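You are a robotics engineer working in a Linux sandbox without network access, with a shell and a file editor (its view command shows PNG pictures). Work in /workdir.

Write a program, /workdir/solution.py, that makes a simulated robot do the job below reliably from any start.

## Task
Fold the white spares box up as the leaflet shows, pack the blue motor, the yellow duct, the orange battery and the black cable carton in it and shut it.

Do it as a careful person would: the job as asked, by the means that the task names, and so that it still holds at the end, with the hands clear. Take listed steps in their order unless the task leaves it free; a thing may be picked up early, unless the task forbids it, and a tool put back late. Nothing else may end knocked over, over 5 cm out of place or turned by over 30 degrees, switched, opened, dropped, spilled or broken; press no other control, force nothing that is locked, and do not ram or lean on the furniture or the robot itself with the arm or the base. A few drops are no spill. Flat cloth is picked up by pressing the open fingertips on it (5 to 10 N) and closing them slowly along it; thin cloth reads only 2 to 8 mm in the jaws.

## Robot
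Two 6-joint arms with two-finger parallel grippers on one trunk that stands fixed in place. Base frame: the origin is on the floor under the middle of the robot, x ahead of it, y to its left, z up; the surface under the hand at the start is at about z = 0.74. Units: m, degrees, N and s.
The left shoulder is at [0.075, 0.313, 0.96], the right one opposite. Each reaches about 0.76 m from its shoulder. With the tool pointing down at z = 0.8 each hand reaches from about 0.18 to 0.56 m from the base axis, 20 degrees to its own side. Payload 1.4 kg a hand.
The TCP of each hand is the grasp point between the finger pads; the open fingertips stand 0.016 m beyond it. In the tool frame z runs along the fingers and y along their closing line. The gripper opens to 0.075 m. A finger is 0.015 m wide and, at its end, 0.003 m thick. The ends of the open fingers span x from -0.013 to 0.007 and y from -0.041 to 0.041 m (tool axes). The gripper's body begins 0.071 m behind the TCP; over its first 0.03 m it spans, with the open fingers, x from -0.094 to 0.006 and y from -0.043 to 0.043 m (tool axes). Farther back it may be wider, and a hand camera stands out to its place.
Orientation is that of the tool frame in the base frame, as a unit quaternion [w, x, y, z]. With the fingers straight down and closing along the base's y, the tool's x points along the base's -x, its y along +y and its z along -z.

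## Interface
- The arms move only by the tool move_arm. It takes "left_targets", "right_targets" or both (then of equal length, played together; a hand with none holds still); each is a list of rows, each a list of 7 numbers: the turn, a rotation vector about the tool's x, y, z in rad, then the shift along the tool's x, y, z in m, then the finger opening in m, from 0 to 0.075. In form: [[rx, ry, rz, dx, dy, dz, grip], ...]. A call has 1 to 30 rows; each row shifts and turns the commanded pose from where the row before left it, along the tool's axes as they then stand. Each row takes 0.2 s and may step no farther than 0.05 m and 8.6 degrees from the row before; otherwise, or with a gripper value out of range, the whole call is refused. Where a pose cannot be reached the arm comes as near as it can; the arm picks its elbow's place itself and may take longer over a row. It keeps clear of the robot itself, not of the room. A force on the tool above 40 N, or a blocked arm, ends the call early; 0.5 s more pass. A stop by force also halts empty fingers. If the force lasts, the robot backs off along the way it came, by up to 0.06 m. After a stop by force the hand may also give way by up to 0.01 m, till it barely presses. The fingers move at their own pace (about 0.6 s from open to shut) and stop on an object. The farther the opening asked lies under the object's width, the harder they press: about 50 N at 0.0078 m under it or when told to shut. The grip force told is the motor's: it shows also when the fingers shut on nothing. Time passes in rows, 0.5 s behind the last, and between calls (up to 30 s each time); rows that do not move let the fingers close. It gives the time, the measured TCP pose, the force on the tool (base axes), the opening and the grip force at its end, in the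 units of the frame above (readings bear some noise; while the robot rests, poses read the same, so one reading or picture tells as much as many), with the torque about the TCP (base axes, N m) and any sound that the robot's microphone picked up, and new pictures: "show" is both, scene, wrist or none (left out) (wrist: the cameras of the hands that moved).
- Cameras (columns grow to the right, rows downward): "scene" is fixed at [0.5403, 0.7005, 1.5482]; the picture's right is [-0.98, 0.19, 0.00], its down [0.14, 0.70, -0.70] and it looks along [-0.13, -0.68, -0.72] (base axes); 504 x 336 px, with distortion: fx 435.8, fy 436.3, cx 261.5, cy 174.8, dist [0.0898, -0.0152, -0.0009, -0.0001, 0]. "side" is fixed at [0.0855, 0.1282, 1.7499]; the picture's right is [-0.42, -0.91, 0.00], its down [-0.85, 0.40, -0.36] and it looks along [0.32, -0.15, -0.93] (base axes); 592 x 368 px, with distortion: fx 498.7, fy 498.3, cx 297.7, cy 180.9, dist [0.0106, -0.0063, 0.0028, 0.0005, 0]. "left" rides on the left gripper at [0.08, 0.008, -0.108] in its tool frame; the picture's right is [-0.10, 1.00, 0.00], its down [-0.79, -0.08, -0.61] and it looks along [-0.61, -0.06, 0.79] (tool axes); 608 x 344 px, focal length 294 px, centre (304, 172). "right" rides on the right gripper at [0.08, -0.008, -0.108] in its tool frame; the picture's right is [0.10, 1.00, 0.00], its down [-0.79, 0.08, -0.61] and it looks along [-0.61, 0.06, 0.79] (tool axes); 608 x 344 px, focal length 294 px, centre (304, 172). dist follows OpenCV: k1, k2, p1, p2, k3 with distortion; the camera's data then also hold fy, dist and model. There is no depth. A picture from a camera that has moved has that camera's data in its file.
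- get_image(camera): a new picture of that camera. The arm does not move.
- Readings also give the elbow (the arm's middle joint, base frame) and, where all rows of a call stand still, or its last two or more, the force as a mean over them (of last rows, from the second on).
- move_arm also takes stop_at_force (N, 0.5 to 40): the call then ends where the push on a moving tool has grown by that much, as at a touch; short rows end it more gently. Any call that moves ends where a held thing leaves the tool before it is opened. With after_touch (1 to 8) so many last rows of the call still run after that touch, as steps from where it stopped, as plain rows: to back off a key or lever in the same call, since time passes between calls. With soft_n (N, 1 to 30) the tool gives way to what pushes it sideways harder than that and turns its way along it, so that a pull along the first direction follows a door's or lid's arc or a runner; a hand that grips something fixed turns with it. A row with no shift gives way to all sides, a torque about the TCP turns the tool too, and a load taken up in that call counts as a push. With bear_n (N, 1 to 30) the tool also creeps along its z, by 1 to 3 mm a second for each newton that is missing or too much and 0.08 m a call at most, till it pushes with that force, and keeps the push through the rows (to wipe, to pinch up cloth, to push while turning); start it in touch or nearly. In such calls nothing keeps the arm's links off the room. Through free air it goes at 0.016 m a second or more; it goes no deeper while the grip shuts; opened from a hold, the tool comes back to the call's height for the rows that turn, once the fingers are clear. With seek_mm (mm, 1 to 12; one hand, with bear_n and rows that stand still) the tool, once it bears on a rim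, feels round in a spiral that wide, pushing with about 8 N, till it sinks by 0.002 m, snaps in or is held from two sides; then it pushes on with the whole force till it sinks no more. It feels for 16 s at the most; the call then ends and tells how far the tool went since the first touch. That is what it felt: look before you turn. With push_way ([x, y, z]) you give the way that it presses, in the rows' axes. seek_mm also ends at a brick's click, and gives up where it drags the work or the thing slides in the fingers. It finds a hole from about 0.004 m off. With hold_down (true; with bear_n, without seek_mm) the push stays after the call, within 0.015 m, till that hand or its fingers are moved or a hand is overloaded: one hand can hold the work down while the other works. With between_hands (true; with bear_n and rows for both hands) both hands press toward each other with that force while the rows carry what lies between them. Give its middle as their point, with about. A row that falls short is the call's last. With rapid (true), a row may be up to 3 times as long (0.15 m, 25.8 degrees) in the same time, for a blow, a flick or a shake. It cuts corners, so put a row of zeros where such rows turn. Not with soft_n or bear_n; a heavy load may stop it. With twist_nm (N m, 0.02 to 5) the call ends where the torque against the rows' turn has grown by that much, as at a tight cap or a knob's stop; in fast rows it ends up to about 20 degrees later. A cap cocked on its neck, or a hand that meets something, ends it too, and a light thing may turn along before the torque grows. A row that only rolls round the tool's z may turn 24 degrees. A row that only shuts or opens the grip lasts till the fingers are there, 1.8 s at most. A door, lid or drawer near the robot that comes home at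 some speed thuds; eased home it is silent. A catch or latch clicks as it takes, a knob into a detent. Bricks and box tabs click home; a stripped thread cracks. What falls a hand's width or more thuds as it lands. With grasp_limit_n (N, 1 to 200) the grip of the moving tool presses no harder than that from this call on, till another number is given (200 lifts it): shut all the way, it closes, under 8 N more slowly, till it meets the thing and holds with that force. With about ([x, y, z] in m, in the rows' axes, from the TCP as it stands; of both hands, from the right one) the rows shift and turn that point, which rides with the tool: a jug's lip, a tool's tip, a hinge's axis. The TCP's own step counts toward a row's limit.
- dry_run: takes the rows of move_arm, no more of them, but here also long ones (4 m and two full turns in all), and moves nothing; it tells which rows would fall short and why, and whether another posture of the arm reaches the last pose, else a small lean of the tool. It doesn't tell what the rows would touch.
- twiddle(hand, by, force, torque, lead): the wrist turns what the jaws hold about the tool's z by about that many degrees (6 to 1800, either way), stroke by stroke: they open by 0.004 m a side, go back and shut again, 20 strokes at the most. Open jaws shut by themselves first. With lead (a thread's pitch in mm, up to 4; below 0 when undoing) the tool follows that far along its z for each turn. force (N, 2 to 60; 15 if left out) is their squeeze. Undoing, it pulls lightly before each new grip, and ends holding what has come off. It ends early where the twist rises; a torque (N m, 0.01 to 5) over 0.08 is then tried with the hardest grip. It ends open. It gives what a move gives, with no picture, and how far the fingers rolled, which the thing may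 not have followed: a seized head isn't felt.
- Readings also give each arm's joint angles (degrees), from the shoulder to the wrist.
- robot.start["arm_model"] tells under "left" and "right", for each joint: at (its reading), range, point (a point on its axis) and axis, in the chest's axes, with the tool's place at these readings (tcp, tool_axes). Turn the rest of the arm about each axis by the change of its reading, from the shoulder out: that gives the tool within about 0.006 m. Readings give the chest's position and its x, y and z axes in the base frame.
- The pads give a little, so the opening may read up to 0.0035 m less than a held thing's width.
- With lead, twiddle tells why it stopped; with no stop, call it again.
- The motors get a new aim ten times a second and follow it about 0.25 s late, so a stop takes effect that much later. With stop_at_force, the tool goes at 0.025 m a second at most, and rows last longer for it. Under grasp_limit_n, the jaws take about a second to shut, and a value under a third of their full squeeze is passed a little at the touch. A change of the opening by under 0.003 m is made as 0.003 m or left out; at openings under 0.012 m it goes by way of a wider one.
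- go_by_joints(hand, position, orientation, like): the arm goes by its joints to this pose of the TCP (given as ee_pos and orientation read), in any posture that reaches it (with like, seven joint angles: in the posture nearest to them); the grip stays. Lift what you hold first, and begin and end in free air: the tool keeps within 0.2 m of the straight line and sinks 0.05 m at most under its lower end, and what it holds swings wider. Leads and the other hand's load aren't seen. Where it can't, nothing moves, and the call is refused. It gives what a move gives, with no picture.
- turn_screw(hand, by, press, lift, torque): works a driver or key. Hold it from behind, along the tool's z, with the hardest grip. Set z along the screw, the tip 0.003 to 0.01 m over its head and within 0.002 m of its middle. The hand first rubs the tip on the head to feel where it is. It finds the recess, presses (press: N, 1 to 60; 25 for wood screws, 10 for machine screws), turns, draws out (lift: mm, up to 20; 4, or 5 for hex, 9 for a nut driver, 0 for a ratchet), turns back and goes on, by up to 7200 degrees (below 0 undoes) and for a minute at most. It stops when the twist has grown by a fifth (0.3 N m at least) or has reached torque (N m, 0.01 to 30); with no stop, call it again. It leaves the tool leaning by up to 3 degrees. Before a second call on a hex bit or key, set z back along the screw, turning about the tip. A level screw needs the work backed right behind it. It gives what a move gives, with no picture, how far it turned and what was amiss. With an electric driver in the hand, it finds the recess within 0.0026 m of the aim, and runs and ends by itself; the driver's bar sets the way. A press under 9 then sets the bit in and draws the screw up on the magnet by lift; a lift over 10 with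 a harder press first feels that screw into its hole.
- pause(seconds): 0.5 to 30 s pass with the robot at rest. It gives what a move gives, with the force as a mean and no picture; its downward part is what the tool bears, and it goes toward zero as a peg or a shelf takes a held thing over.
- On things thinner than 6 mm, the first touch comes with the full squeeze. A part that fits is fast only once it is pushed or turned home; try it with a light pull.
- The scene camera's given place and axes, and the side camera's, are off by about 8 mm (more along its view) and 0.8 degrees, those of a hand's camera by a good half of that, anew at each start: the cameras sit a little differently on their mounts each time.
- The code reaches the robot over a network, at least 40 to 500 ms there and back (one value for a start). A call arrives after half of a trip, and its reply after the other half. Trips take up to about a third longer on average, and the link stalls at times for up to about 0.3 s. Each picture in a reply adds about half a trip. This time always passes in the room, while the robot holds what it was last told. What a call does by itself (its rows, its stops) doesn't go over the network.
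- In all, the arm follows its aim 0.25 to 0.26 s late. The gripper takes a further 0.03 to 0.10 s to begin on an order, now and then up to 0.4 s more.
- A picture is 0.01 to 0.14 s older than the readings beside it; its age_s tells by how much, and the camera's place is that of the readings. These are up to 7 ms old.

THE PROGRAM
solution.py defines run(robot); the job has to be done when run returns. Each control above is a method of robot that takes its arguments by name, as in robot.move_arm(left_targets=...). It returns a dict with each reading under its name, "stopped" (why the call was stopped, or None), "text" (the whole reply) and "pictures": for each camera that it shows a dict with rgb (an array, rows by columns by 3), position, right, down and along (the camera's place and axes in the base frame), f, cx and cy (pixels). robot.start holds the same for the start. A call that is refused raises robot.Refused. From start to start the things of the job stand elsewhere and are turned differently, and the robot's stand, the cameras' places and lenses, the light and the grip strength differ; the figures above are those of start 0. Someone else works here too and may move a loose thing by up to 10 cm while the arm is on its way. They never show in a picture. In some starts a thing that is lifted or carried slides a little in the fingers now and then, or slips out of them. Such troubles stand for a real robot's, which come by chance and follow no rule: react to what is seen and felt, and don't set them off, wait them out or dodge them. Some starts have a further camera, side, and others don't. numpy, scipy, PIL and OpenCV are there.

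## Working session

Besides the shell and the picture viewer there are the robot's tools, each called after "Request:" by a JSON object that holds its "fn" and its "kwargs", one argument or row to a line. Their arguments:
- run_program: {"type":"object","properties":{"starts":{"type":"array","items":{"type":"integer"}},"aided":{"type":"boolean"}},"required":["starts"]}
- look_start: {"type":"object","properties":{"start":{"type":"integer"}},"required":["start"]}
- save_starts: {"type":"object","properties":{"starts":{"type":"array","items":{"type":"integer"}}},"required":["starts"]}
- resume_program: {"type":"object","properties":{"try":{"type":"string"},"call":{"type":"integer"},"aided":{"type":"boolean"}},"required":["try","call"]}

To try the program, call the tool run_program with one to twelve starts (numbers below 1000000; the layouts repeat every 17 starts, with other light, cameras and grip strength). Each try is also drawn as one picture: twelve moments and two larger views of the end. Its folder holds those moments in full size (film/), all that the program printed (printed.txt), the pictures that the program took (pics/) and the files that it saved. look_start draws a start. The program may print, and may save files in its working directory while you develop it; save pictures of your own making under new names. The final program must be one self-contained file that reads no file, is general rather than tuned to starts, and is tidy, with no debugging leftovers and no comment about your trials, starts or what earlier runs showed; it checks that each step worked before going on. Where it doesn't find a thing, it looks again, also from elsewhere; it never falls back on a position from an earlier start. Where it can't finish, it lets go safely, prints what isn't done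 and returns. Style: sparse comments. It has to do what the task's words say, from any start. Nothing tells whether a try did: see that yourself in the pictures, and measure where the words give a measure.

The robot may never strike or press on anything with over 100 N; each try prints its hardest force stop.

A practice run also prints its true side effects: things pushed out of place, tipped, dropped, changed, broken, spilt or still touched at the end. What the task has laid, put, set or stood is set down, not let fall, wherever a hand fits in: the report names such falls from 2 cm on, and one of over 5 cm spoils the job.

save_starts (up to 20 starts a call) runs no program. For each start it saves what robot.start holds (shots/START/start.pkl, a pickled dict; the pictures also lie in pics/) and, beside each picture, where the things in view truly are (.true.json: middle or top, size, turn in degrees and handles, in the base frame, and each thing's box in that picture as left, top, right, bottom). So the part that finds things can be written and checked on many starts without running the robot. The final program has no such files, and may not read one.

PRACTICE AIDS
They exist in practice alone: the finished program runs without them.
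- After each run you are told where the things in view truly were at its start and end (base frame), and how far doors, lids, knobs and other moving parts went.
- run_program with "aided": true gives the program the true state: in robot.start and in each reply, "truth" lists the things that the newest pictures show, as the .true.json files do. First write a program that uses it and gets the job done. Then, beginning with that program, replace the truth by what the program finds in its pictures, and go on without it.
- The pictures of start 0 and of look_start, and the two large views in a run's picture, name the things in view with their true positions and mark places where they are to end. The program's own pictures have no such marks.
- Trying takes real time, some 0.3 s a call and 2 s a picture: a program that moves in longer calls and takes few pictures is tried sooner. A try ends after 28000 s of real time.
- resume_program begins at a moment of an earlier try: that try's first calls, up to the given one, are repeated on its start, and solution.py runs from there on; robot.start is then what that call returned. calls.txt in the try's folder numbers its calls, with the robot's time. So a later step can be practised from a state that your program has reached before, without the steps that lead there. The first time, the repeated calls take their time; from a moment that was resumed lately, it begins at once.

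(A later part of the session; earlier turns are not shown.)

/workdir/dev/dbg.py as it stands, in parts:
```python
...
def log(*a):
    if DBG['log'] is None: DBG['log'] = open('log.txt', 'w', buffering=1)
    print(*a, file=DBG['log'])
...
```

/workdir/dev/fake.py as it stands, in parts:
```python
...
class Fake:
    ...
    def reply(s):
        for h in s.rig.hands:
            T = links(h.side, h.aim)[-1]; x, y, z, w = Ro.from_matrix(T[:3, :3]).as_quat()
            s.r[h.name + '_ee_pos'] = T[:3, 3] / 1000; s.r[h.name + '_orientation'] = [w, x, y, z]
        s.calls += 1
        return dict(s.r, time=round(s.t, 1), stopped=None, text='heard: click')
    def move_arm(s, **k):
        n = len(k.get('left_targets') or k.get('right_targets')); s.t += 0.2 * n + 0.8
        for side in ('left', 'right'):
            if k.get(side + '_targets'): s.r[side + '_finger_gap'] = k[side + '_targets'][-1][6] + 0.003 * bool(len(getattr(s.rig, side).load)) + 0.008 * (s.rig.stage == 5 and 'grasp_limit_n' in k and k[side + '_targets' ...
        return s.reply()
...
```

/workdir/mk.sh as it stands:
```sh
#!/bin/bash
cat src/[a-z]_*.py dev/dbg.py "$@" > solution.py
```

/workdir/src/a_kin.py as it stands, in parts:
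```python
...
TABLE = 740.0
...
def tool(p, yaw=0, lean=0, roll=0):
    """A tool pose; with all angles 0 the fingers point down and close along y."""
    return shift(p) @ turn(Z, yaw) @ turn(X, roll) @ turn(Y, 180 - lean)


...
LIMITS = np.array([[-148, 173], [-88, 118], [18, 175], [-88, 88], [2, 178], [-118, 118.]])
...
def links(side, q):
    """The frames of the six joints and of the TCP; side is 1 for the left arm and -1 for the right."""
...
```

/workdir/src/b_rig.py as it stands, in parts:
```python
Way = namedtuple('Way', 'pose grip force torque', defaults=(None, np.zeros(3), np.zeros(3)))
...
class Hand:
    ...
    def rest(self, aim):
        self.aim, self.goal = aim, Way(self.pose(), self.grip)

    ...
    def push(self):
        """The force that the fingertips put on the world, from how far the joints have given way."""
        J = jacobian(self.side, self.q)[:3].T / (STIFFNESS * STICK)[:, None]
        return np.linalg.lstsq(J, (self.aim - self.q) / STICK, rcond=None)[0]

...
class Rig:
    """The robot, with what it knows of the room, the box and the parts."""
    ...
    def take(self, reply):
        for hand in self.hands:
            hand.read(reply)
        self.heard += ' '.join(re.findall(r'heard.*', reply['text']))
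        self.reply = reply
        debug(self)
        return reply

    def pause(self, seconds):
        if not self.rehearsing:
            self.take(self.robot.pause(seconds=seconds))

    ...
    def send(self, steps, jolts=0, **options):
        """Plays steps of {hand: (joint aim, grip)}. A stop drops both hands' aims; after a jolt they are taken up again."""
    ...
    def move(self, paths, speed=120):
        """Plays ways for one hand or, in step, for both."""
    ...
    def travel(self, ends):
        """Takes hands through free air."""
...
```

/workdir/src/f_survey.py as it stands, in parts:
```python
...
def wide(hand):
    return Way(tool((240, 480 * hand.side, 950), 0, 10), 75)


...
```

```bash
cd /workdir; ls runs/072_start18/snap* runs/072_start17/snap* runs/072_start22/snap*
```

```text
runs/072_start17/snap_curl699.png
runs/072_start18/snap_curl1055.png
runs/072_start18/snap_curl558.png
runs/072_start18/snap_curl652.png
runs/072_start18/snap_curl705.png
runs/072_start18/snap_curl916.png
runs/072_start18/snap_curl988.png
runs/072_start22/snap_curl569.png
```

```bash
cd /workdir; cp -r src bak/src_2030; cat > dev/j.py <<'EOF'
def run(robot):
    DBG['robot'] = robot
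    rig = Rig(robot); rig.reply = robot.start
    log('wall', _time.time())
    def show(label):
        log(label, rig.reply['time'], *[(h.name, h.aim - h.motors, h.push()) for h in rig.hands]); 
    def go(h):
        q = np.clip(h.motors, LIMITS[:, 0] + 2, LIMITS[:, 1] - 2); T = links(h.side, q)[-1]
        x, y, z, w = Rotation.from_matrix(T[:3, :3]).as_quat()
        before = h.motors
        try:
            r = rig.take(robot.go_by_joints(hand=h.name, position=list(T[:3, 3] / 1000), orientation=[w, x, y, z], like=list(rig.reply[h.name + '_joint angles'])))
            h.rest(q); log(r['text'], r['stopped'], 'moved', h.motors - before)
        except robot.Refused as e: log('refused', e)
    log(list(robot.start))
    rig.travel({h: wide(h) for h in rig.hands}); show('wide'); log(rig.reply['text'])
    go(rig.left); show('go')
    rig.send([{rig.left: (rig.left.aim, 75)}]); show('zero row')
    # desync on purpose
    robot.move_arm(left_targets=[[0, 0.1, 0, 0.02, 0, 0.03, 0.075]]); rig.pause(0.5); show('desynced')
    go(rig.left); show('go')
    rig.travel({rig.left: Way(tool((330, 440, TABLE + 60), 0, 10), 0)}); show('travel')
    rig.travel({rig.right: Way(tool((330, -380, TABLE + 120), 0, 10), 0)}); show('travel')
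    rig.move({rig.left: [Way(tool((330, 440, TABLE + 2), 0, 10), 0), Way(tool((330, 440, TABLE + 2), 0, 10), 0, -20 * Z)]}, 40); show('press'); log(rig.reply['text'])
    go(rig.right); show('go right while left presses')
    rig.send([{rig.left: (rig.left.aim, 0)}]); show('zero row')
    go(rig.left); show('go left in touch')
    rig.move({rig.left: [tool((330, 440, TABLE + 60), 0, 10)]}, 100); show('up')
    # beyond the limit
    r = rig.take(robot.move_arm(left_targets=[[0, -0.14, 0, 0, 0, -0.02, 0]] * 6)); log(r['text']); show('limit?')
    r = rig.take(robot.move_arm(left_targets=[[0, 0.14, 0, 0, 0, -0.01, 0]] * 14)); log(r['text']); show('limit?')
    go(rig.left); show('go')
    rig.send([{rig.left: (rig.left.aim, 0)}]); show('zero row')
    log('wall', _time.time())
EOF
./mk.sh dev/j.py
```

```text
(no output)
```

Request:
{"fn": "run_program", "kwargs": {
  "starts": [0]
}}

```text
start 0: the program ran to its end; ended at 26 s after 17 calls; force stops 0; side effects: none; picture: runs/073_start0/film.png
truly, at the start (base frame, m): white spares box middle [0.442, 0.069, 0.741], turned 101.0 degrees; blue motor middle [0.34, 0.307, 0.754], turned -18.0 degrees; white spares box inside top [0.44, 0.069, 0.743], turned 101.0 degrees; yellow duct middle [0.546, 0.265, 0.753], turned 122.0 degrees; orange battery middle [0.26, -0.199, 0.75], turned -120.0 degrees; black cable carton middle [0.348, -0.211, 0.749], turned -78.0 degrees; white spares box left lid wing middle [0.309, -0.071, 0.741], turned to 0.0 degrees (shut 90.0, open 0.0); white spares box left back ear middle [0.387, -0.066, 0.741], turned to 0.0 degrees (shut 90.0, open 0.0); spinner nut middle [0.315, 0.505, 0.749], turned -90.0 degrees; white spares box left side middle [0.465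, -0.051, 0.741], turned to 0.0 degrees (shut 90.0, open 0.0); white spares box lid middle [0.29, 0.04, 0.741], turned to -0.0 degrees (shut 90.0, open 0.0); white spares box lid flap middle [0.221, 0.026, 0.741], turned to 0.0 degrees (shut 90.0, open 0.0); guard ring nut middle [0.31, 0.585, 0.746], turned -90.0 degrees; white spares box back wall middle [0.363, 0.054, 0.741], turned to -0.0 degrees (shut 90.0, open 0.0); desk fan motor middle [0.31, 0.67, 0.778], turned -90.0 degrees; white spares box left front ear middle [0.545, -0.035, 0.741], turned to -0.0 degrees (shut 90.0, open 0.0)
truly, at the end (base frame, m): white spares box middle [0.442, 0.069, 0.741], turned 101.0 degrees; blue motor middle [0.34, 0.307, 0.754], turned -18.0 degrees; white spares box inside top [0.44, 0.069, 0.743], turned 101.0 degrees; yellow duct middle [0.546, 0.265, 0.753], turned 122.0 degrees; orange battery middle [0.26, -0.199, 0.75], turned -120.0 degrees; black cable carton middle [0.348, -0.211, 0.749], turned -78.0 degrees; spinner nut middle [0.315, 0.505, 0.749], turned -90.0 degrees; guard ring nut middle [0.31, 0.585, 0.746], turned -90.0 degrees; white spares box left lid wing middle [0.309, -0.071, 0.741], turned to 0.0 degrees (shut 90.0, open 0.0); white spares box left back ear middle [0.387, -0.066, 0.741], turned to 0.0 degrees (shut 90.0, open 0.0); desk fan motor middle [0.31, 0.67, 0.778], turned -90.0 degrees; front guard middle [0.465, 0.545, 0.767], turned -90.0 degrees; white spares box left side middle [0.465, -0.051, 0.741], turned to 0.0 degrees (shut 90.0, open 0.0); white spares box right back ear middle [0.341, 0.174, 0.741], turned to 0.0 degrees (shut 90.0, open 0.0); white spares box right lid wing middle [0.266, 0.149, 0.741], turned to 0.0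 degrees (shut 90.0, open 0.0); white spares box right side middle [0.418, 0.189, 0.741], turned to 0.0 degrees (shut 90.0, open 0.0)
truly, parts that move: white spares box left lid wing turns from 90 (shut) to 0 (open) degrees: 0 at the start, 0 to 0 on the way, 0 at the end; white spares box left back ear turns from 90 (shut) to 0 (open) degrees: 0 at the start, 0 to 0 on the way, 0 at the end; white spares box left side turns from 90 (shut) to 0 (open) degrees: 0 at the start, 0 to 0 on the way, 0 at the end; white spares box lid turns from 90 (shut) to 0 (open) degrees: -0 at the start, -0 to -0 on the way, -0 at the end; white spares box lid flap turns from 90 (shut) to 0 (open) degrees: 0 at the start, 0 to 0 on the way, 0 at the end; white spares box back wall turns from 90 (shut) to 0 (open) degrees: -0 at the start, -0 to -0 on the way, -0 at the end; white spares box left front ear turns from 90 (shut) to 0 (open) degrees: -0 at the start, -0 to -0 on the way, -0 at the end; white spares box right back ear turns from 90 (shut) to 0 (open) degrees: 0 at the start, 0 to 0 on the way, 0 at the end
```

Request:
{"fn": "run_program", "kwargs": {
  "starts": [3]
}}

```text
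start 3: the program ran to its end; ended at 26 s after 17 calls; force stops 0; side effects: none; picture: runs/074_start3/film.png
truly, at the start (base frame, m): white spares box middle [0.431, 0.058, 0.741], turned -65.0 degrees; blue motor middle [0.549, 0.329, 0.754], turned -21.0 degrees; white spares box inside top [0.432, 0.059, 0.743], turned -65.0 degrees; yellow duct middle [0.364, 0.364, 0.753], turned -78.0 degrees; orange battery middle [0.472, -0.148, 0.75], turned 64.0 degrees; black cable carton middle [0.669, -0.094, 0.749], turned 158.0 degrees; white spares box left side middle [0.379, 0.169, 0.741], turned to 0.0 degrees (shut 90.0, open 0.0); white spares box left front ear middle [0.305, 0.135, 0.741], turned to -0.0 degrees (shut 90.0, open 0.0); white spares box left back ear middle [0.451, 0.202, 0.741], turned to 0.0 degrees (shut 90.0, open 0.0); white spares box front wall middle [0.358, 0.025, 0.741], turned to -0.0 degrees (shut 90.0, open 0.0); white spares box wall top middle [0.337, 0.015, 0.741], turned to -0.0 degrees (shut 90.0, open 0.0); white spares box left lid wing middle [0.525, 0.226, 0.741], turned to 0.0 degrees (shut 90.0, open 0.0); white spares box inner wall middle [0.316, 0.005, 0.741], turned to 0.0 degrees (shut 90.0, open 0.0); white spares box back wall middle [0.503, 0.092, 0.741], turned to -0.0 degrees (shut 90.0, open 0.0); white spares box lid middle [0.571, 0.124, 0.741], turned to -0.0 degrees (shut 90.0, open 0.0); white spares box right side middle [0.482, -0.052, 0.741], turned to 0.0 degrees (shut 90.0, open 0.0)
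truly, at the end (base frame, m): white spares box middle [0.431, 0.058, 0.741], turned -65.0 degrees; blue motor middle [0.549, 0.329, 0.754], turned -21.0 degrees; white spares box inside top [0.432, 0.059, 0.743], turned -65.0 degrees; yellow duct middle [0.364, 0.364, 0.753], turned -78.0 degrees; orange battery middle [0.472, -0.148, 0.75], turned 64.0 degrees; black cable carton middle [0.669, -0.094, 0.749], turned 158.0 degrees; spinner nut middle [0.415, 0.505, 0.749], turned -90.0 degrees; white spares box right front ear middle [0.408, -0.086, 0.741], turned to -0.0 degrees (shut 90.0, open 0.0); guard ring nut middle [0.41, 0.585, 0.746], turned -90.0 degrees; desk fan motor middle [0.41, 0.67, 0.778], turned -90.0 degrees; white spares box right side middle [0.482, -0.052, 0.741], turned to 0.0 degrees (shut 90.0, open 0.0); white spares box left side middle [0.379, 0.169, 0.741], turned to 0.0 degrees (shut 90.0, open 0.0); white spares box inner wall middle [0.316, 0.005, 0.741], turned to 0.0 degrees (shut 90.0, open 0.0); white spares box left front ear middle [0.305, 0.135, 0.741], turned to -0.0 degrees (shut 90.0, open 0.0); front guard middle [0.565, 0.545, 0.767], turned -90.0 degrees; white spares box wall top middle [0.337, 0.015, 0.741], turned to -0.0 degrees (shut 90.0, open 0.0)
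truly, parts that move: white spares box left side turns from 90 (shut) to 0 (open) degrees: 0 at the start, 0 to 0 on the way, 0 at the end; white spares box left front ear turns from 90 (shut) to 0 (open) degrees: -0 at the start, -0 to -0 on the way, -0 at the end; white spares box left back ear turns from 90 (shut) to 0 (open) degrees: 0 at the start, 0 to 0 on the way, 0 at the end; white spares box front wall turns from 90 (shut) to 0 (open) degrees: -0 at the start, -0 to -0 on the way, -0 at the end; white spares box wall top turns from 90 (shut) to 0 (open) degrees: -0 at the start, -0 to -0 on the way, -0 at the end; white spares box left lid wing turns from 90 (shut) to 0 (open) degrees: 0 at the start, 0 to 0 on the way, 0 at the end; white spares box inner wall turns from 90 (shut) to 0 (open) degrees: 0 at the start, 0 to 0 on the way, 0 at the end; white spares box back wall turns from 90 (shut) to 0 (open) degrees: -0 at the start, -0 to -0 on the way, -0 at the end
```

```bash
cd /workdir; cut -c1-400 runs/073_start0/log.txt | grep -vE "^(left|right|chest|time)[_ :]" ; grep wall runs/074_start3/log.txt | head
```

```text
wall 1798316390.977909
['stopped', 'text', 'time', 'left_ee_pos', 'left_orientation', 'left_force', 'left_torque', 'left_finger_gap', 'left_finger_force', 'left_joint angles', 'left_elbow', 'right_ee_pos', 'right_orientation', 'right_force', 'right_torque', 'right_finger_gap', 'right_finger_force', 'right_joint angles', 'right_elbow', 'chest position', 'chest axes', 'pictures', 'arm_model']
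wide 3.0 ('left', array([-0.1, -0.8,  0.5, -0.2, -0.2, -0. ]), array([ 0.2, -0. , -0.5])) ('right', array([-0.3, -0.4,  1. , -1.2, -0.6, -0.2]), array([ 0.8, -0.4, -3.9]))
go 3.9 ('left', array([ 0. , -0. , -0. ,  0. , -0. , -0.1]), array([-0. , -0. ,  0.1])) ('right', array([-0.2, -0.4,  1. , -1.1, -0.6, -0.2]), array([ 0.8, -0.4, -3.8]))
zero row 4.8 ('left', array([ 0. , -0. , -0. ,  0. , -0. , -0.1]), array([-0. , -0. ,  0.2])) ('right', array([-0.2, -0.4,  1. , -1.1, -0.6, -0.2]), array([ 0.8, -0.4, -3.8]))
desynced 6.8 ('left', array([-0.2, -1.8, -5.4,  3.6, -3.9, -0.1]), array([ 3.1, -5.2, 24.9])) ('right', array([-0.2, -0.4,  1. , -1.1, -0.6, -0.2]), array([ 0.8, -0.4, -3.6]))
go 7.8 ('left', array([ 0. , -0.1,  0.1, -0.1,  0.1, -0.1]), array([-0.1,  0.1, -0.3])) ('right', array([-0.2, -0.4,  0.9, -1.1, -0.6, -0.2]), array([ 0.8, -0.3, -3.5]))
travel 9.6 ('left', array([-0.1,  0.4,  0.5, -0.6, -0.5, -0.1]), array([ 0.5, -0.1, -3.5])) ('right', array([-0.2, -0.4,  0.9, -1.1, -0.6, -0.2]), array([ 0.8, -0.3, -3.5]))
travel 11.6 ('left', array([-0. ,  0.4,  0.6, -0.6, -0.4, -0.1]), array([ 0.5, -0. , -3.5])) ('right', array([ 0.3,  0.6,  0.8, -0.7,  0.5,  0.5]), array([ 0.4, -0.5, -4.5]))
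press 15.3 ('left', array([-0.2,  5. ,  2.8, -0.4, -1. , -0. ]), array([  0.6,   0. , -25.6])) ('right', array([ 0.3,  0.6,  0.8, -0.7,  0.6,  0.6]), array([ 0.4, -0.5, -4.4]))
go right while left presses 16.1 ('left', array([-0.1,  5. ,  2.9, -0.5, -0.9,  0. ]), array([  0.6,   0. , -25.7])) ('right', array([ 0.1, -0. ,  0.1, -0.1,  0.1,  0.1]), array([ 0.1, -0.1, -0.5]))
zero row 17.0 ('left', array([-0.1,  5. ,  2.9, -0.5, -0.9,  0. ]), array([  0.6,   0. , -25.7])) ('right', array([ 0. ,  0. ,  0.1, -0.1,  0. ,  0. ]), array([ 0.1, -0. , -0.3]))
go left in touch 17.9 ('left', array([-0.1,  0.4,  0.3, -0.4, -0. , -0.1]), array([ 0.3,  0.2, -2.8])) ('right', array([-0. ,  0. ,  0.1, -0.1, -0. , -0. ]), array([ 0. , -0. , -0.3]))
up 19.4 ('left', array([-0.2, -0.5, -0.8,  0.4,  0.2, -0.2]), array([-0.4, -0. ,  4.3])) ('right', array([ 0. ,  0. ,  0.1, -0.1,  0. ,  0. ]), array([ 0.1, -0. , -0.3]))
limit? 21.4 ('left', array([ 31.3,  48.5, -32.3,  14.8,  42.1,  13.5]), array([  90.7,   24.3, -121.6])) ('right', array([-0. ,  0. ,  0.1, -0.1, -0. , -0. ]), array([ 0. , -0. , -0.3]))
  ! 24.0 left hand out of reach, approached as far as the arm can: row 10 (row 10: joint 4 at its end (1 is at the shoulder); short by 0.009 m and 7.0 degrees)
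limit? 24.0 ('left', array([  2.2,  10.1,  24.8, -56.9, -11.5,   1.8]), array([ -17. ,   12.8, -138.6])) ('right', array([-0. ,  0. ,  0.1, -0.1, -0. , -0. ]), array([ 0. , -0. , -0.3]))
go 24.9 ('left', array([-0. ,  0.1, -0. , -0.4, -0. ,  0. ]), array([ 0.2,  0.1, -0.1])) ('right', array([-0. ,  0. ,  0.1, -0.1, -0. , -0. ]), array([ 0. , -0. , -0.3]))
zero row 25.8 ('left', array([ 0. ,  0.1, -0. , -0.4, -0. , -0. ]), array([ 0.2,  0.1, -0.2])) ('right', array([-0. ,  0. ,  0.1, -0.1, -0. , -0. ]), array([ 0. , -0. , -0.3]))
wall 1798316422.4623482
wall 1798316460.724943
wall 1798316486.5589705
```

```bash
cd /workdir; sed -n 3,26p runs/073_start0/log.txt | cut -c1-250; grep -h "stopped" runs/0[67]*/printed.txt | cut -c1-330 | sed -e 's/row [0-9]*/row N/' -e 's/Trying to [^:]*: //' | sort | uniq -c | sort -rn | head
```

```text
wide 3.0 ('left', array([-0.1, -0.8,  0.5, -0.2, -0.2, -0. ]), array([ 0.2, -0. , -0.5])) ('right', array([-0.3, -0.4,  1. , -1.2, -0.6, -0.2]), array([ 0.8, -0.4, -3.9]))
time: 3.0
left_ee_pos: [0.234, 0.4813, 0.9666]
left_orientation: [0.091, -0.001, 0.996, 0.006]
left_force: [2.7, 3.6, 3.3]
left_torque: [-0.03, 0.04, -0.04]
left_finger_gap: 0.0749
left_finger_force: 0.1
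left_joint angles: [-43.7, -5.0, 0.0, 111.4, 65.5, 83.4, -43.1]
left_elbow: [0.0582, 0.2982, 1.2232]
right_ee_pos: [0.2327, -0.4805, 0.9706]
right_orientation: [0.089, 0.002, 0.996, -0.008]
right_force: [3.7, -1.7, 1.0]
right_torque: [-0.01, 0.08, -0.06]
right_finger_gap: 0.0749
right_finger_force: 0.1
right_joint angles: [-43.6, -5.4, 0.0, 110.9, 66.5, 83.7, -43.0]
right_elbow: [0.057, -0.297, 1.2231]
left joints allow a turn about the tool's z of: [70.0, -170.0]
right joints allow a turn about the tool's z of: [170.0, -70.0]
chest position: [0.0001, 0.0001, 0.96]
chest axes: [[1.0, -0.0001, 0.0], [0.0001, 1.0, 0.0], [0.0, 0.0, 1.0]]
time: 3.9
left_ee_pos: [0.2339, 0.4814, 0.9664]
      1 stopped in row N (right hand): the arm was blocked (hand on something outside); the commanded pose is now the measured one.
      1 stopped in row N (left hand): the force on the tool passed its limit at 40 N (the readings are from after the stop); the commanded pose is now the measured one.
```

```bash
cd /workdir; cat dev/sub.py; cat dev/vl.py dev/vt.py; cat src/d_eye.py; ls runs/072_start17/look*
```

```text
def sub(f,a,b,n=1):
    f='/workdir/src/'+f if '/' not in f else f
    s=open(f).read(); assert a in s,(f,a); open(f,'w').write(s.replace(a,b) if n==0 else s.replace(a,b,n))
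exec(open('/workdir/dev/v2.py').read().split("\nif __name__")[0])
def load_look(path):
    rig,packed,guess,box,truth=load(path); TRUTH.clear(); TRUTH.update(truth)
    views=[]
    for name,pic,arms in packed:
        for h,(q,g) in zip(rig.hands,arms): h.q,h.gap=q,g
        views.append(_view(rig,name,pic))
    true=None
    if 'white spares box' in TRUTH and hasattr(rig,'gauge'):
        true=true_box(); true=true.moved(rig.gauge@true.pose)
    return rig,views,guess,box,true
def crop(view,box,zoom=2,size=(640,400)):
    uv=view.pixels(box.rim()); uv=uv[uv[:,0]>-1e3]; H,W=view.white.shape
    lo=np.clip(uv.min(0)-10,0,(W-40,H-40)).astype(int); hi=np.clip(uv.max(0)+10,lo+40,(W,H)).astype(int)
    z=min(size[0]/(hi[0]-lo[0]),size[1]/(hi[1]-lo[1]),4)
    I=view.rgb[...,::-1]*(1-0.3*view.hidden[...,None]*[0,1,1]); I=cv2.resize(np.uint8(I[lo[1]:hi[1],lo[0]:hi[0]]),None,fx=z,fy=z,interpolation=cv2.INTER_CUBIC)
    e=edges(view,box); s=support(view,box,2)[1]
    for u,k in zip(e.uv,s): cv2.circle(I,tuple(np.int32((u-lo+.5)*z)),1,(0,255,0) if k>0 else (0,0,255),-1)
    return I
if __name__=='__main__':
    rig,views,guess,box,true=load_look(sys.argv[1])
    b={'true':true,'est':box,'guess':guess}[sys.argv[2]]
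    b=fitted_box(rig,views,b,(3,2)) if sys.argv[2]!='guess' else b
    cv2.imwrite('/workdir/v/a.png',tile([crop(v,b) for v in views],2))
    for name in sys.argv[3:]:
        name=next(k for k,v in SHORT.items() if v==name)
        for a in range(*SPANS[name.split()[-1]],10):
            m,c=credit(views,b.bent({name:a})); _print(a,round(m.sum()),round(m[NAMES.index(name)]),c[NAMES.index(name)],end=' | ')
        _print()
"""re-evaluates saved looks; usage: vt.py [-a] globs"""
exec(open('/workdir/dev/vl.py').read().split("\nif __name__")[0])
from multiprocessing import Pool
def one(job):
    path,drop=job
    rig,views,guess,box,true=load_look(path)
    if true is None: return None
    views=[v for v in views if v.name!=drop]
    t=rig.reply['time']; a=angles()
    fresh=[MINE[p] for p in PARTS_ if TRUTH.get('white spares box '+p,{}).get('when',-9)>=t-0.1]
    box,share=seen_box(rig,views,guess)
    off=where(inv(true.pose)@box.pose); err={n:box.angles[n]-a[n] for n in fresh}
    bad=[f'{SHORT[n]} {box.angles[n]:.0f}/{a[n]:.0f}(g{guess.angles[n]:.0f})' for n in err if abs(err[n])>(3 if n in SIDES else 5)]
    return path,drop,share,off,bad,{n:err[n] for n in err if n in rig.doubt}
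paths=sorted(p for g in sys.argv[1:] if g!='-a' for p in glob.glob(g))
with Pool(2) as P: R=[r for r in P.map(one,[(p,d) for p in paths for d in ('','side')]) if r]
for path,drop,share,off,bad,_ in R:
    if bad or np.abs(off).max()>3 or share<0.6 or '-a' in sys.argv: _print(path[5:],drop,f'{share:.2f}',off,*bad)
_print(len(R),'looks; rms off',np.sqrt(np.mean([r[3]**2 for r in R],0)),'share',np.percentile([100*r[2] for r in R],[0,10,50]))
_print(*[f'{SHORT[n]} {np.median(e):.1f}±{np.median(np.abs(e-np.median(e)))*1.5:.1f}' for n in NAMES[1:] for e in [np.array([r[5][n] for r in R if n in r[5]])] if len(e)])


# ---- seeing ----

CELL = 4
GRID = np.stack([*np.meshgrid(np.arange(80, 920, CELL), np.arange(-620, 620, CELL), indexing='ij')], -1)


def cell(points):
    """Row and column of the table's grid under the points."""
    index = np.round((np.asarray(points)[..., :2] - GRID[0, 0]) / CELL).astype(int)
    return tuple(np.moveaxis(np.clip(index, 0, np.array(GRID.shape[:2]) - 1), -1, 0))


def lens(picture):
    return frame(np.array([picture[k] for k in ('right', 'down', 'along')]).T, 1000 * np.array(picture['position']))


class View:
    """One picture; eye is the pose of its camera."""

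    def __init__(self, name, picture, eye):
        self.name, self.picture, self.eye = name, picture, eye
        self.rgb = np.asarray(picture['rgb'], np.float32)
        self.white = self.rgb.min(2)
        self.focal = np.array([picture['f'], picture.get('fy', picture['f'])])
        self.hidden = np.zeros(self.white.shape, np.float32)

    def pixels(self, points, eye=None):
        x, y, z = np.moveaxis(at(inv(self.eye if eye is None else eye), points), -1, 0)
        x, y = x / np.maximum(z, 1e-3), y / np.maximum(z, 1e-3)
        k1, k2, p1, p2, k3 = self.picture.get('dist', np.zeros(5))
        r = np.minimum(x * x + y * y, 1.2)
        gain = 1 + r * (k1 + r * (k2 + r * k3)) + 2 * (p1 * y + p2 * x)
        uv = np.stack([x * gain + p2 * r, y * gain + p1 * r], -1) * self.focal + [self.picture['cx'], self.picture['cy']]
        return np.where(z[..., None] > 15, uv.clip(-9e3, 9e3) - 0.5, -1e4)

    def hide(self, more=()):
        """Masks the robot and more clusters of balls."""
        self.hidden[:] = 0
        for balls in [part for hand, q, gap in self.arms for part in hand.body(q, gap)[:2 if hand is self.hand else 7]] + [TRUNK, *more]:
            uv = self.pixels(balls[:, None, :3] + (1.1 * balls[:, None, 3:] + 3) * AROUND).reshape(-1, 2)
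            if (uv[:, 0] > -1e4).sum() > 2:
                cv2.fillConvexPoly(self.hidden, cv2.convexHull(np.int32(uv[uv[:, 0] > -1e4])), 1)

    def sample(self, image, uv):
        return map_coordinates(image, [uv[..., 1], uv[..., 0]], order=1, cval=np.nan)

    def open(self, uv):
        return self.sample(self.hidden, uv) == 0

    def from_above(self, height=0):
        """The picture laid on the table's grid, with NaN where it shows nothing of it."""
        uv = np.float32(self.pixels(np.dstack([GRID, np.full(GRID.shape[:2], TABLE + height)])))
        return np.where(self.open(uv)[..., None], cv2.remap(self.rgb, uv, None, cv2.INTER_LINEAR), np.nan)


AROUND = np.array([unit(np.array(v) - 1) for v in np.ndindex(3, 3, 3)])
Edges = namedtuple('Edges', 'panels points uv normals')


def edges(view, box):
    """Where the picture should step from white card to a cut edge or to the table."""
    eye = view.eye[:3, 3]
    upper = (box.local(eye)[RIM_PANEL, 0, 2] > CARD / 2)[:, None]
    near, far = RIM + CARD * Z * upper, RIM + CARD * Z * ~upper
    points = box.placed(RIM_PANEL, near)
    ray = points - eye
    reach = np.linalg.norm(ray, axis=1)
    across = np.cross(box.placed(RIM_PANEL, near + np.cross(Z, RIM_OUT)) - points, ray)
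    across *= np.sign((across * (box.placed(RIM_PANEL, near + RIM_OUT) - points)).sum(1))[:, None]
    across *= (reach / view.focal[0] / (np.linalg.norm(across, axis=1) + 1e-9))[:, None]
    strip = ((box.placed(RIM_PANEL, far) - points) * across).sum(1) / ((across ** 2).sum(1) + 1e-9)
    inner, outer = (box.hits(eye, points + across * s[:, None]) for s in (np.full(len(RIM), -1.5), strip.clip(0) + 1.5))
    others = np.where(np.arange(len(NAMES))[:, None] == RIM_PANEL, np.inf, np.minimum(inner, outer))
    free = others.min(0) > 1 - 5 / reach
    inner, outer, dark = np.isfinite(inner.min(0)), np.isfinite(outer.min(0)), RIM_CUT & (strip > 0.9)
    first, second = free & inner & (dark | ~outer), free & dark & outer
    panels, flat = np.r_[RIM_PANEL[first], RIM_PANEL[second]], np.r_[near[first], far[second]]
    points, along = box.placed(panels, flat), np.cross(Z, np.r_[RIM_OUT[first], RIM_OUT[second]])
    uv = view.pixels(points)
    normals = (view.pixels(box.placed(panels, flat + along)) - uv)[:, ::-1] * [1, -1]
    normals *= np.sign((normals * (view.pixels(points + np.r_[across[first], -across[second]]) - uv)).sum(1))[:, None]
    normals /= np.linalg.norm(normals, axis=1)[:, None] + 1e-9
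    seen = view.open(uv + 3 * normals) & view.open(uv - 3 * normals) & normals.any(1)
    return Edges(panels[seen], flat[seen], uv[seen], normals[seen])


def steps(view, found, radius):
    """The fall in brightness across each edge, at offsets up to radius, and these offsets."""
    offsets = np.arange(-radius - 1, radius + 1.1, 0.5)
    line = view.sample(view.white, found.uv[:, None] + offsets[:, None] * found.normals[:, None])
    inside, outside = line[:, :-4], line[:, 4:]
    lit = np.clip(3 * inside / np.nanmax(np.c_[line, np.ones(len(line))], 1)[:, None] - 1.4, 0, 1)
    return np.nan_to_num(lit * (inside - outside) / (inside + 20)), offsets[2:-2]


def support(view, box, radius=1.5):
    """How well the picture bears out each edge, from -1 to 1."""
    found = edges(view, box)
    return found.panels, np.clip(steps(view, found, radius)[0].max(1, initial=0) / 0.1 - 1, -1, 1)


def match(view, box, radius):
    """The edges, moved to where the picture has them."""
    found = edges(view, box)
    fall, offsets = steps(view, found, radius + 1)
    best = offsets[(fall * (1 - 0.5 * np.abs(offsets) / (radius + 2))).argmax(1)][:, None]
    peak = np.where(np.abs(offsets - best) < 1.6, fall, 0)
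    weight = (peak - 0.4 * peak.max(1)[:, None]).clip(0) + 1e-9
    moved = found._replace(uv=found.uv + found.normals * ((weight @ offsets) / weight.sum(1))[:, None])
    return Edges(*(column[peak.max(1) > 0.08] for column in moved))


def refine(views, model, x, sigma, radii, extra=tuple):
    """Fits x, which is expected within sigma of zero; model(x) gives the box and the cameras' poses."""
    for radius in radii:
        box, eyes = model(x)
        for view, eye in zip(views, eyes):
            view.eye = eye
        found = [match(view, box, radius) for view in views]

        def misses(x):
            box, eyes = model(x)
            return np.concatenate([((view.pixels(box.placed(e.panels, e.points), eye) - e.uv) * e.normals).sum(1)
                                   for view, eye, e in zip(views, eyes, found)] + [extra(), x / sigma])

        miss = misses(x)
        J = np.array([(misses(x + 0.01 * row) - miss) / 0.01 for row in np.diag(sigma)]).T
        count, step, weight = sum(len(e.uv) for e in found), np.zeros(len(x)), np.ones(len(miss))
        for slack in radius * np.array([1, 0.6, 0.4, 0.3, 0.25, 0.25]):
            weight[:count] = 0.3 / (1 + ((miss + J @ step)[:count] / slack) ** 2) / max(slack, 0.6) ** 2
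            information = J.T @ (J * weight[:, None])
            step = -np.linalg.solve(information, J.T @ (weight * miss))
        x = x + step * sigma
    for view, eye in zip(views, model(x)[1]):
        view.eye = eye
    return x, sigma * np.sqrt(np.diag(np.linalg.inv(information)))


def search(views, box, yaws):
    """For each turn the place where the box fits the pictures best, the likeliest first."""
    maps, rough = [], []
    for view in views:
        white = view.from_above(CARD).min(2)
        table, card = np.nanpercentile(white[30:140, 80:240], [35, 93])
        maps.append(np.float32(np.nan_to_num(np.clip(4 * (white - table) / (card - table + 1) - 1.6, -1, 1))))
    for yaw in yaws:
        turned, score = box.moved(spot(*box.pose[:2, 3], yaw)), 0
        for view, white in zip(views, maps):
            rim, eye, shape = turned.rim(), view.eye[:3, 3], np.zeros((161, 161), np.float32)
            rim = eye + (rim - eye) * (eye[2] - TABLE - CARD) / (eye[2] - rim[:, 2:])
            for k in range(len(NAMES)):
                corners = (rim[RIM_PANEL == k, :2] - box.pose[:2, 3])[:, ::-1] / CELL + 80
                cv2.fillConvexPoly(shape, cv2.convexHull(np.int32(corners.round())), 1)
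            halo = cv2.dilate(shape, np.ones((9, 9))) - shape
            score = score + cv2.filter2D(white, -1, shape / shape.sum() - halo / halo.sum(), borderType=cv2.BORDER_CONSTANT)
        score = np.where((np.abs(GRID - (400, 0)) < (230, 280)).all(2), score, -9)
        rough.append((score.max(), *GRID.reshape(-1, 2)[score.argmax()], yaw))
    return [box.moved(spot(*place)) for _, *place in sorted(rough, reverse=True)]
runs/072_start17/look_00171.4.pkl
runs/072_start17/look_00206.8.pkl
runs/072_start17/look_00241.0.pkl
runs/072_start17/look_00279.8.pkl
runs/072_start17/look_00314.1.pkl
runs/072_start17/look_00348.0.pkl
runs/072_start17/look_00371.7.pkl
runs/072_start17/look_00404.9.pkl
runs/072_start17/look_00438.9.pkl
runs/072_start17/look_00501.0.pkl
runs/072_start17/look_00539.5.pkl
runs/072_start17/look_00601.6.pkl
runs/072_start17/look_00631.4.pkl
runs/072_start17/look_00666.1.pkl
runs/072_start17/look_00726.4.pkl
runs/072_start17/look_00752.0.pkl
runs/072_start17/look_00791.7.pkl
runs/072_start17/look_00846.6.pkl
runs/072_start17/look_00875.0.pkl
runs/072_start17/look_00918.3.pkl
runs/072_start17/look_00945.2.pkl
runs/072_start17/look_00984.7.pkl
runs/072_start17/look_01009.2.pkl
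runs/072_start17/look_01164.1.pkl
runs/072_start17/look_01209.0.pkl
runs/072_start17/look_01241.3.pkl
runs/072_start17/look_01263.6.pkl
runs/072_start17/look_01269.8.pkl
runs/072_start17/look_01341.6.pkl
runs/072_start17/look_01404.1.pkl
runs/072_start17/look_01449.3.pkl
runs/072_start17/look_01492.8.pkl
runs/072_start17/look_01552.8.pkl
runs/072_start17/look_01584.5.pkl
runs/072_start17/look_01621.3.pkl
runs/072_start17/look_01661.6.pkl
runs/072_start17/look_01690.0.pkl
runs/072_start17/look_01700.2.pkl
runs/072_start17/look_01710.4.pkl
```

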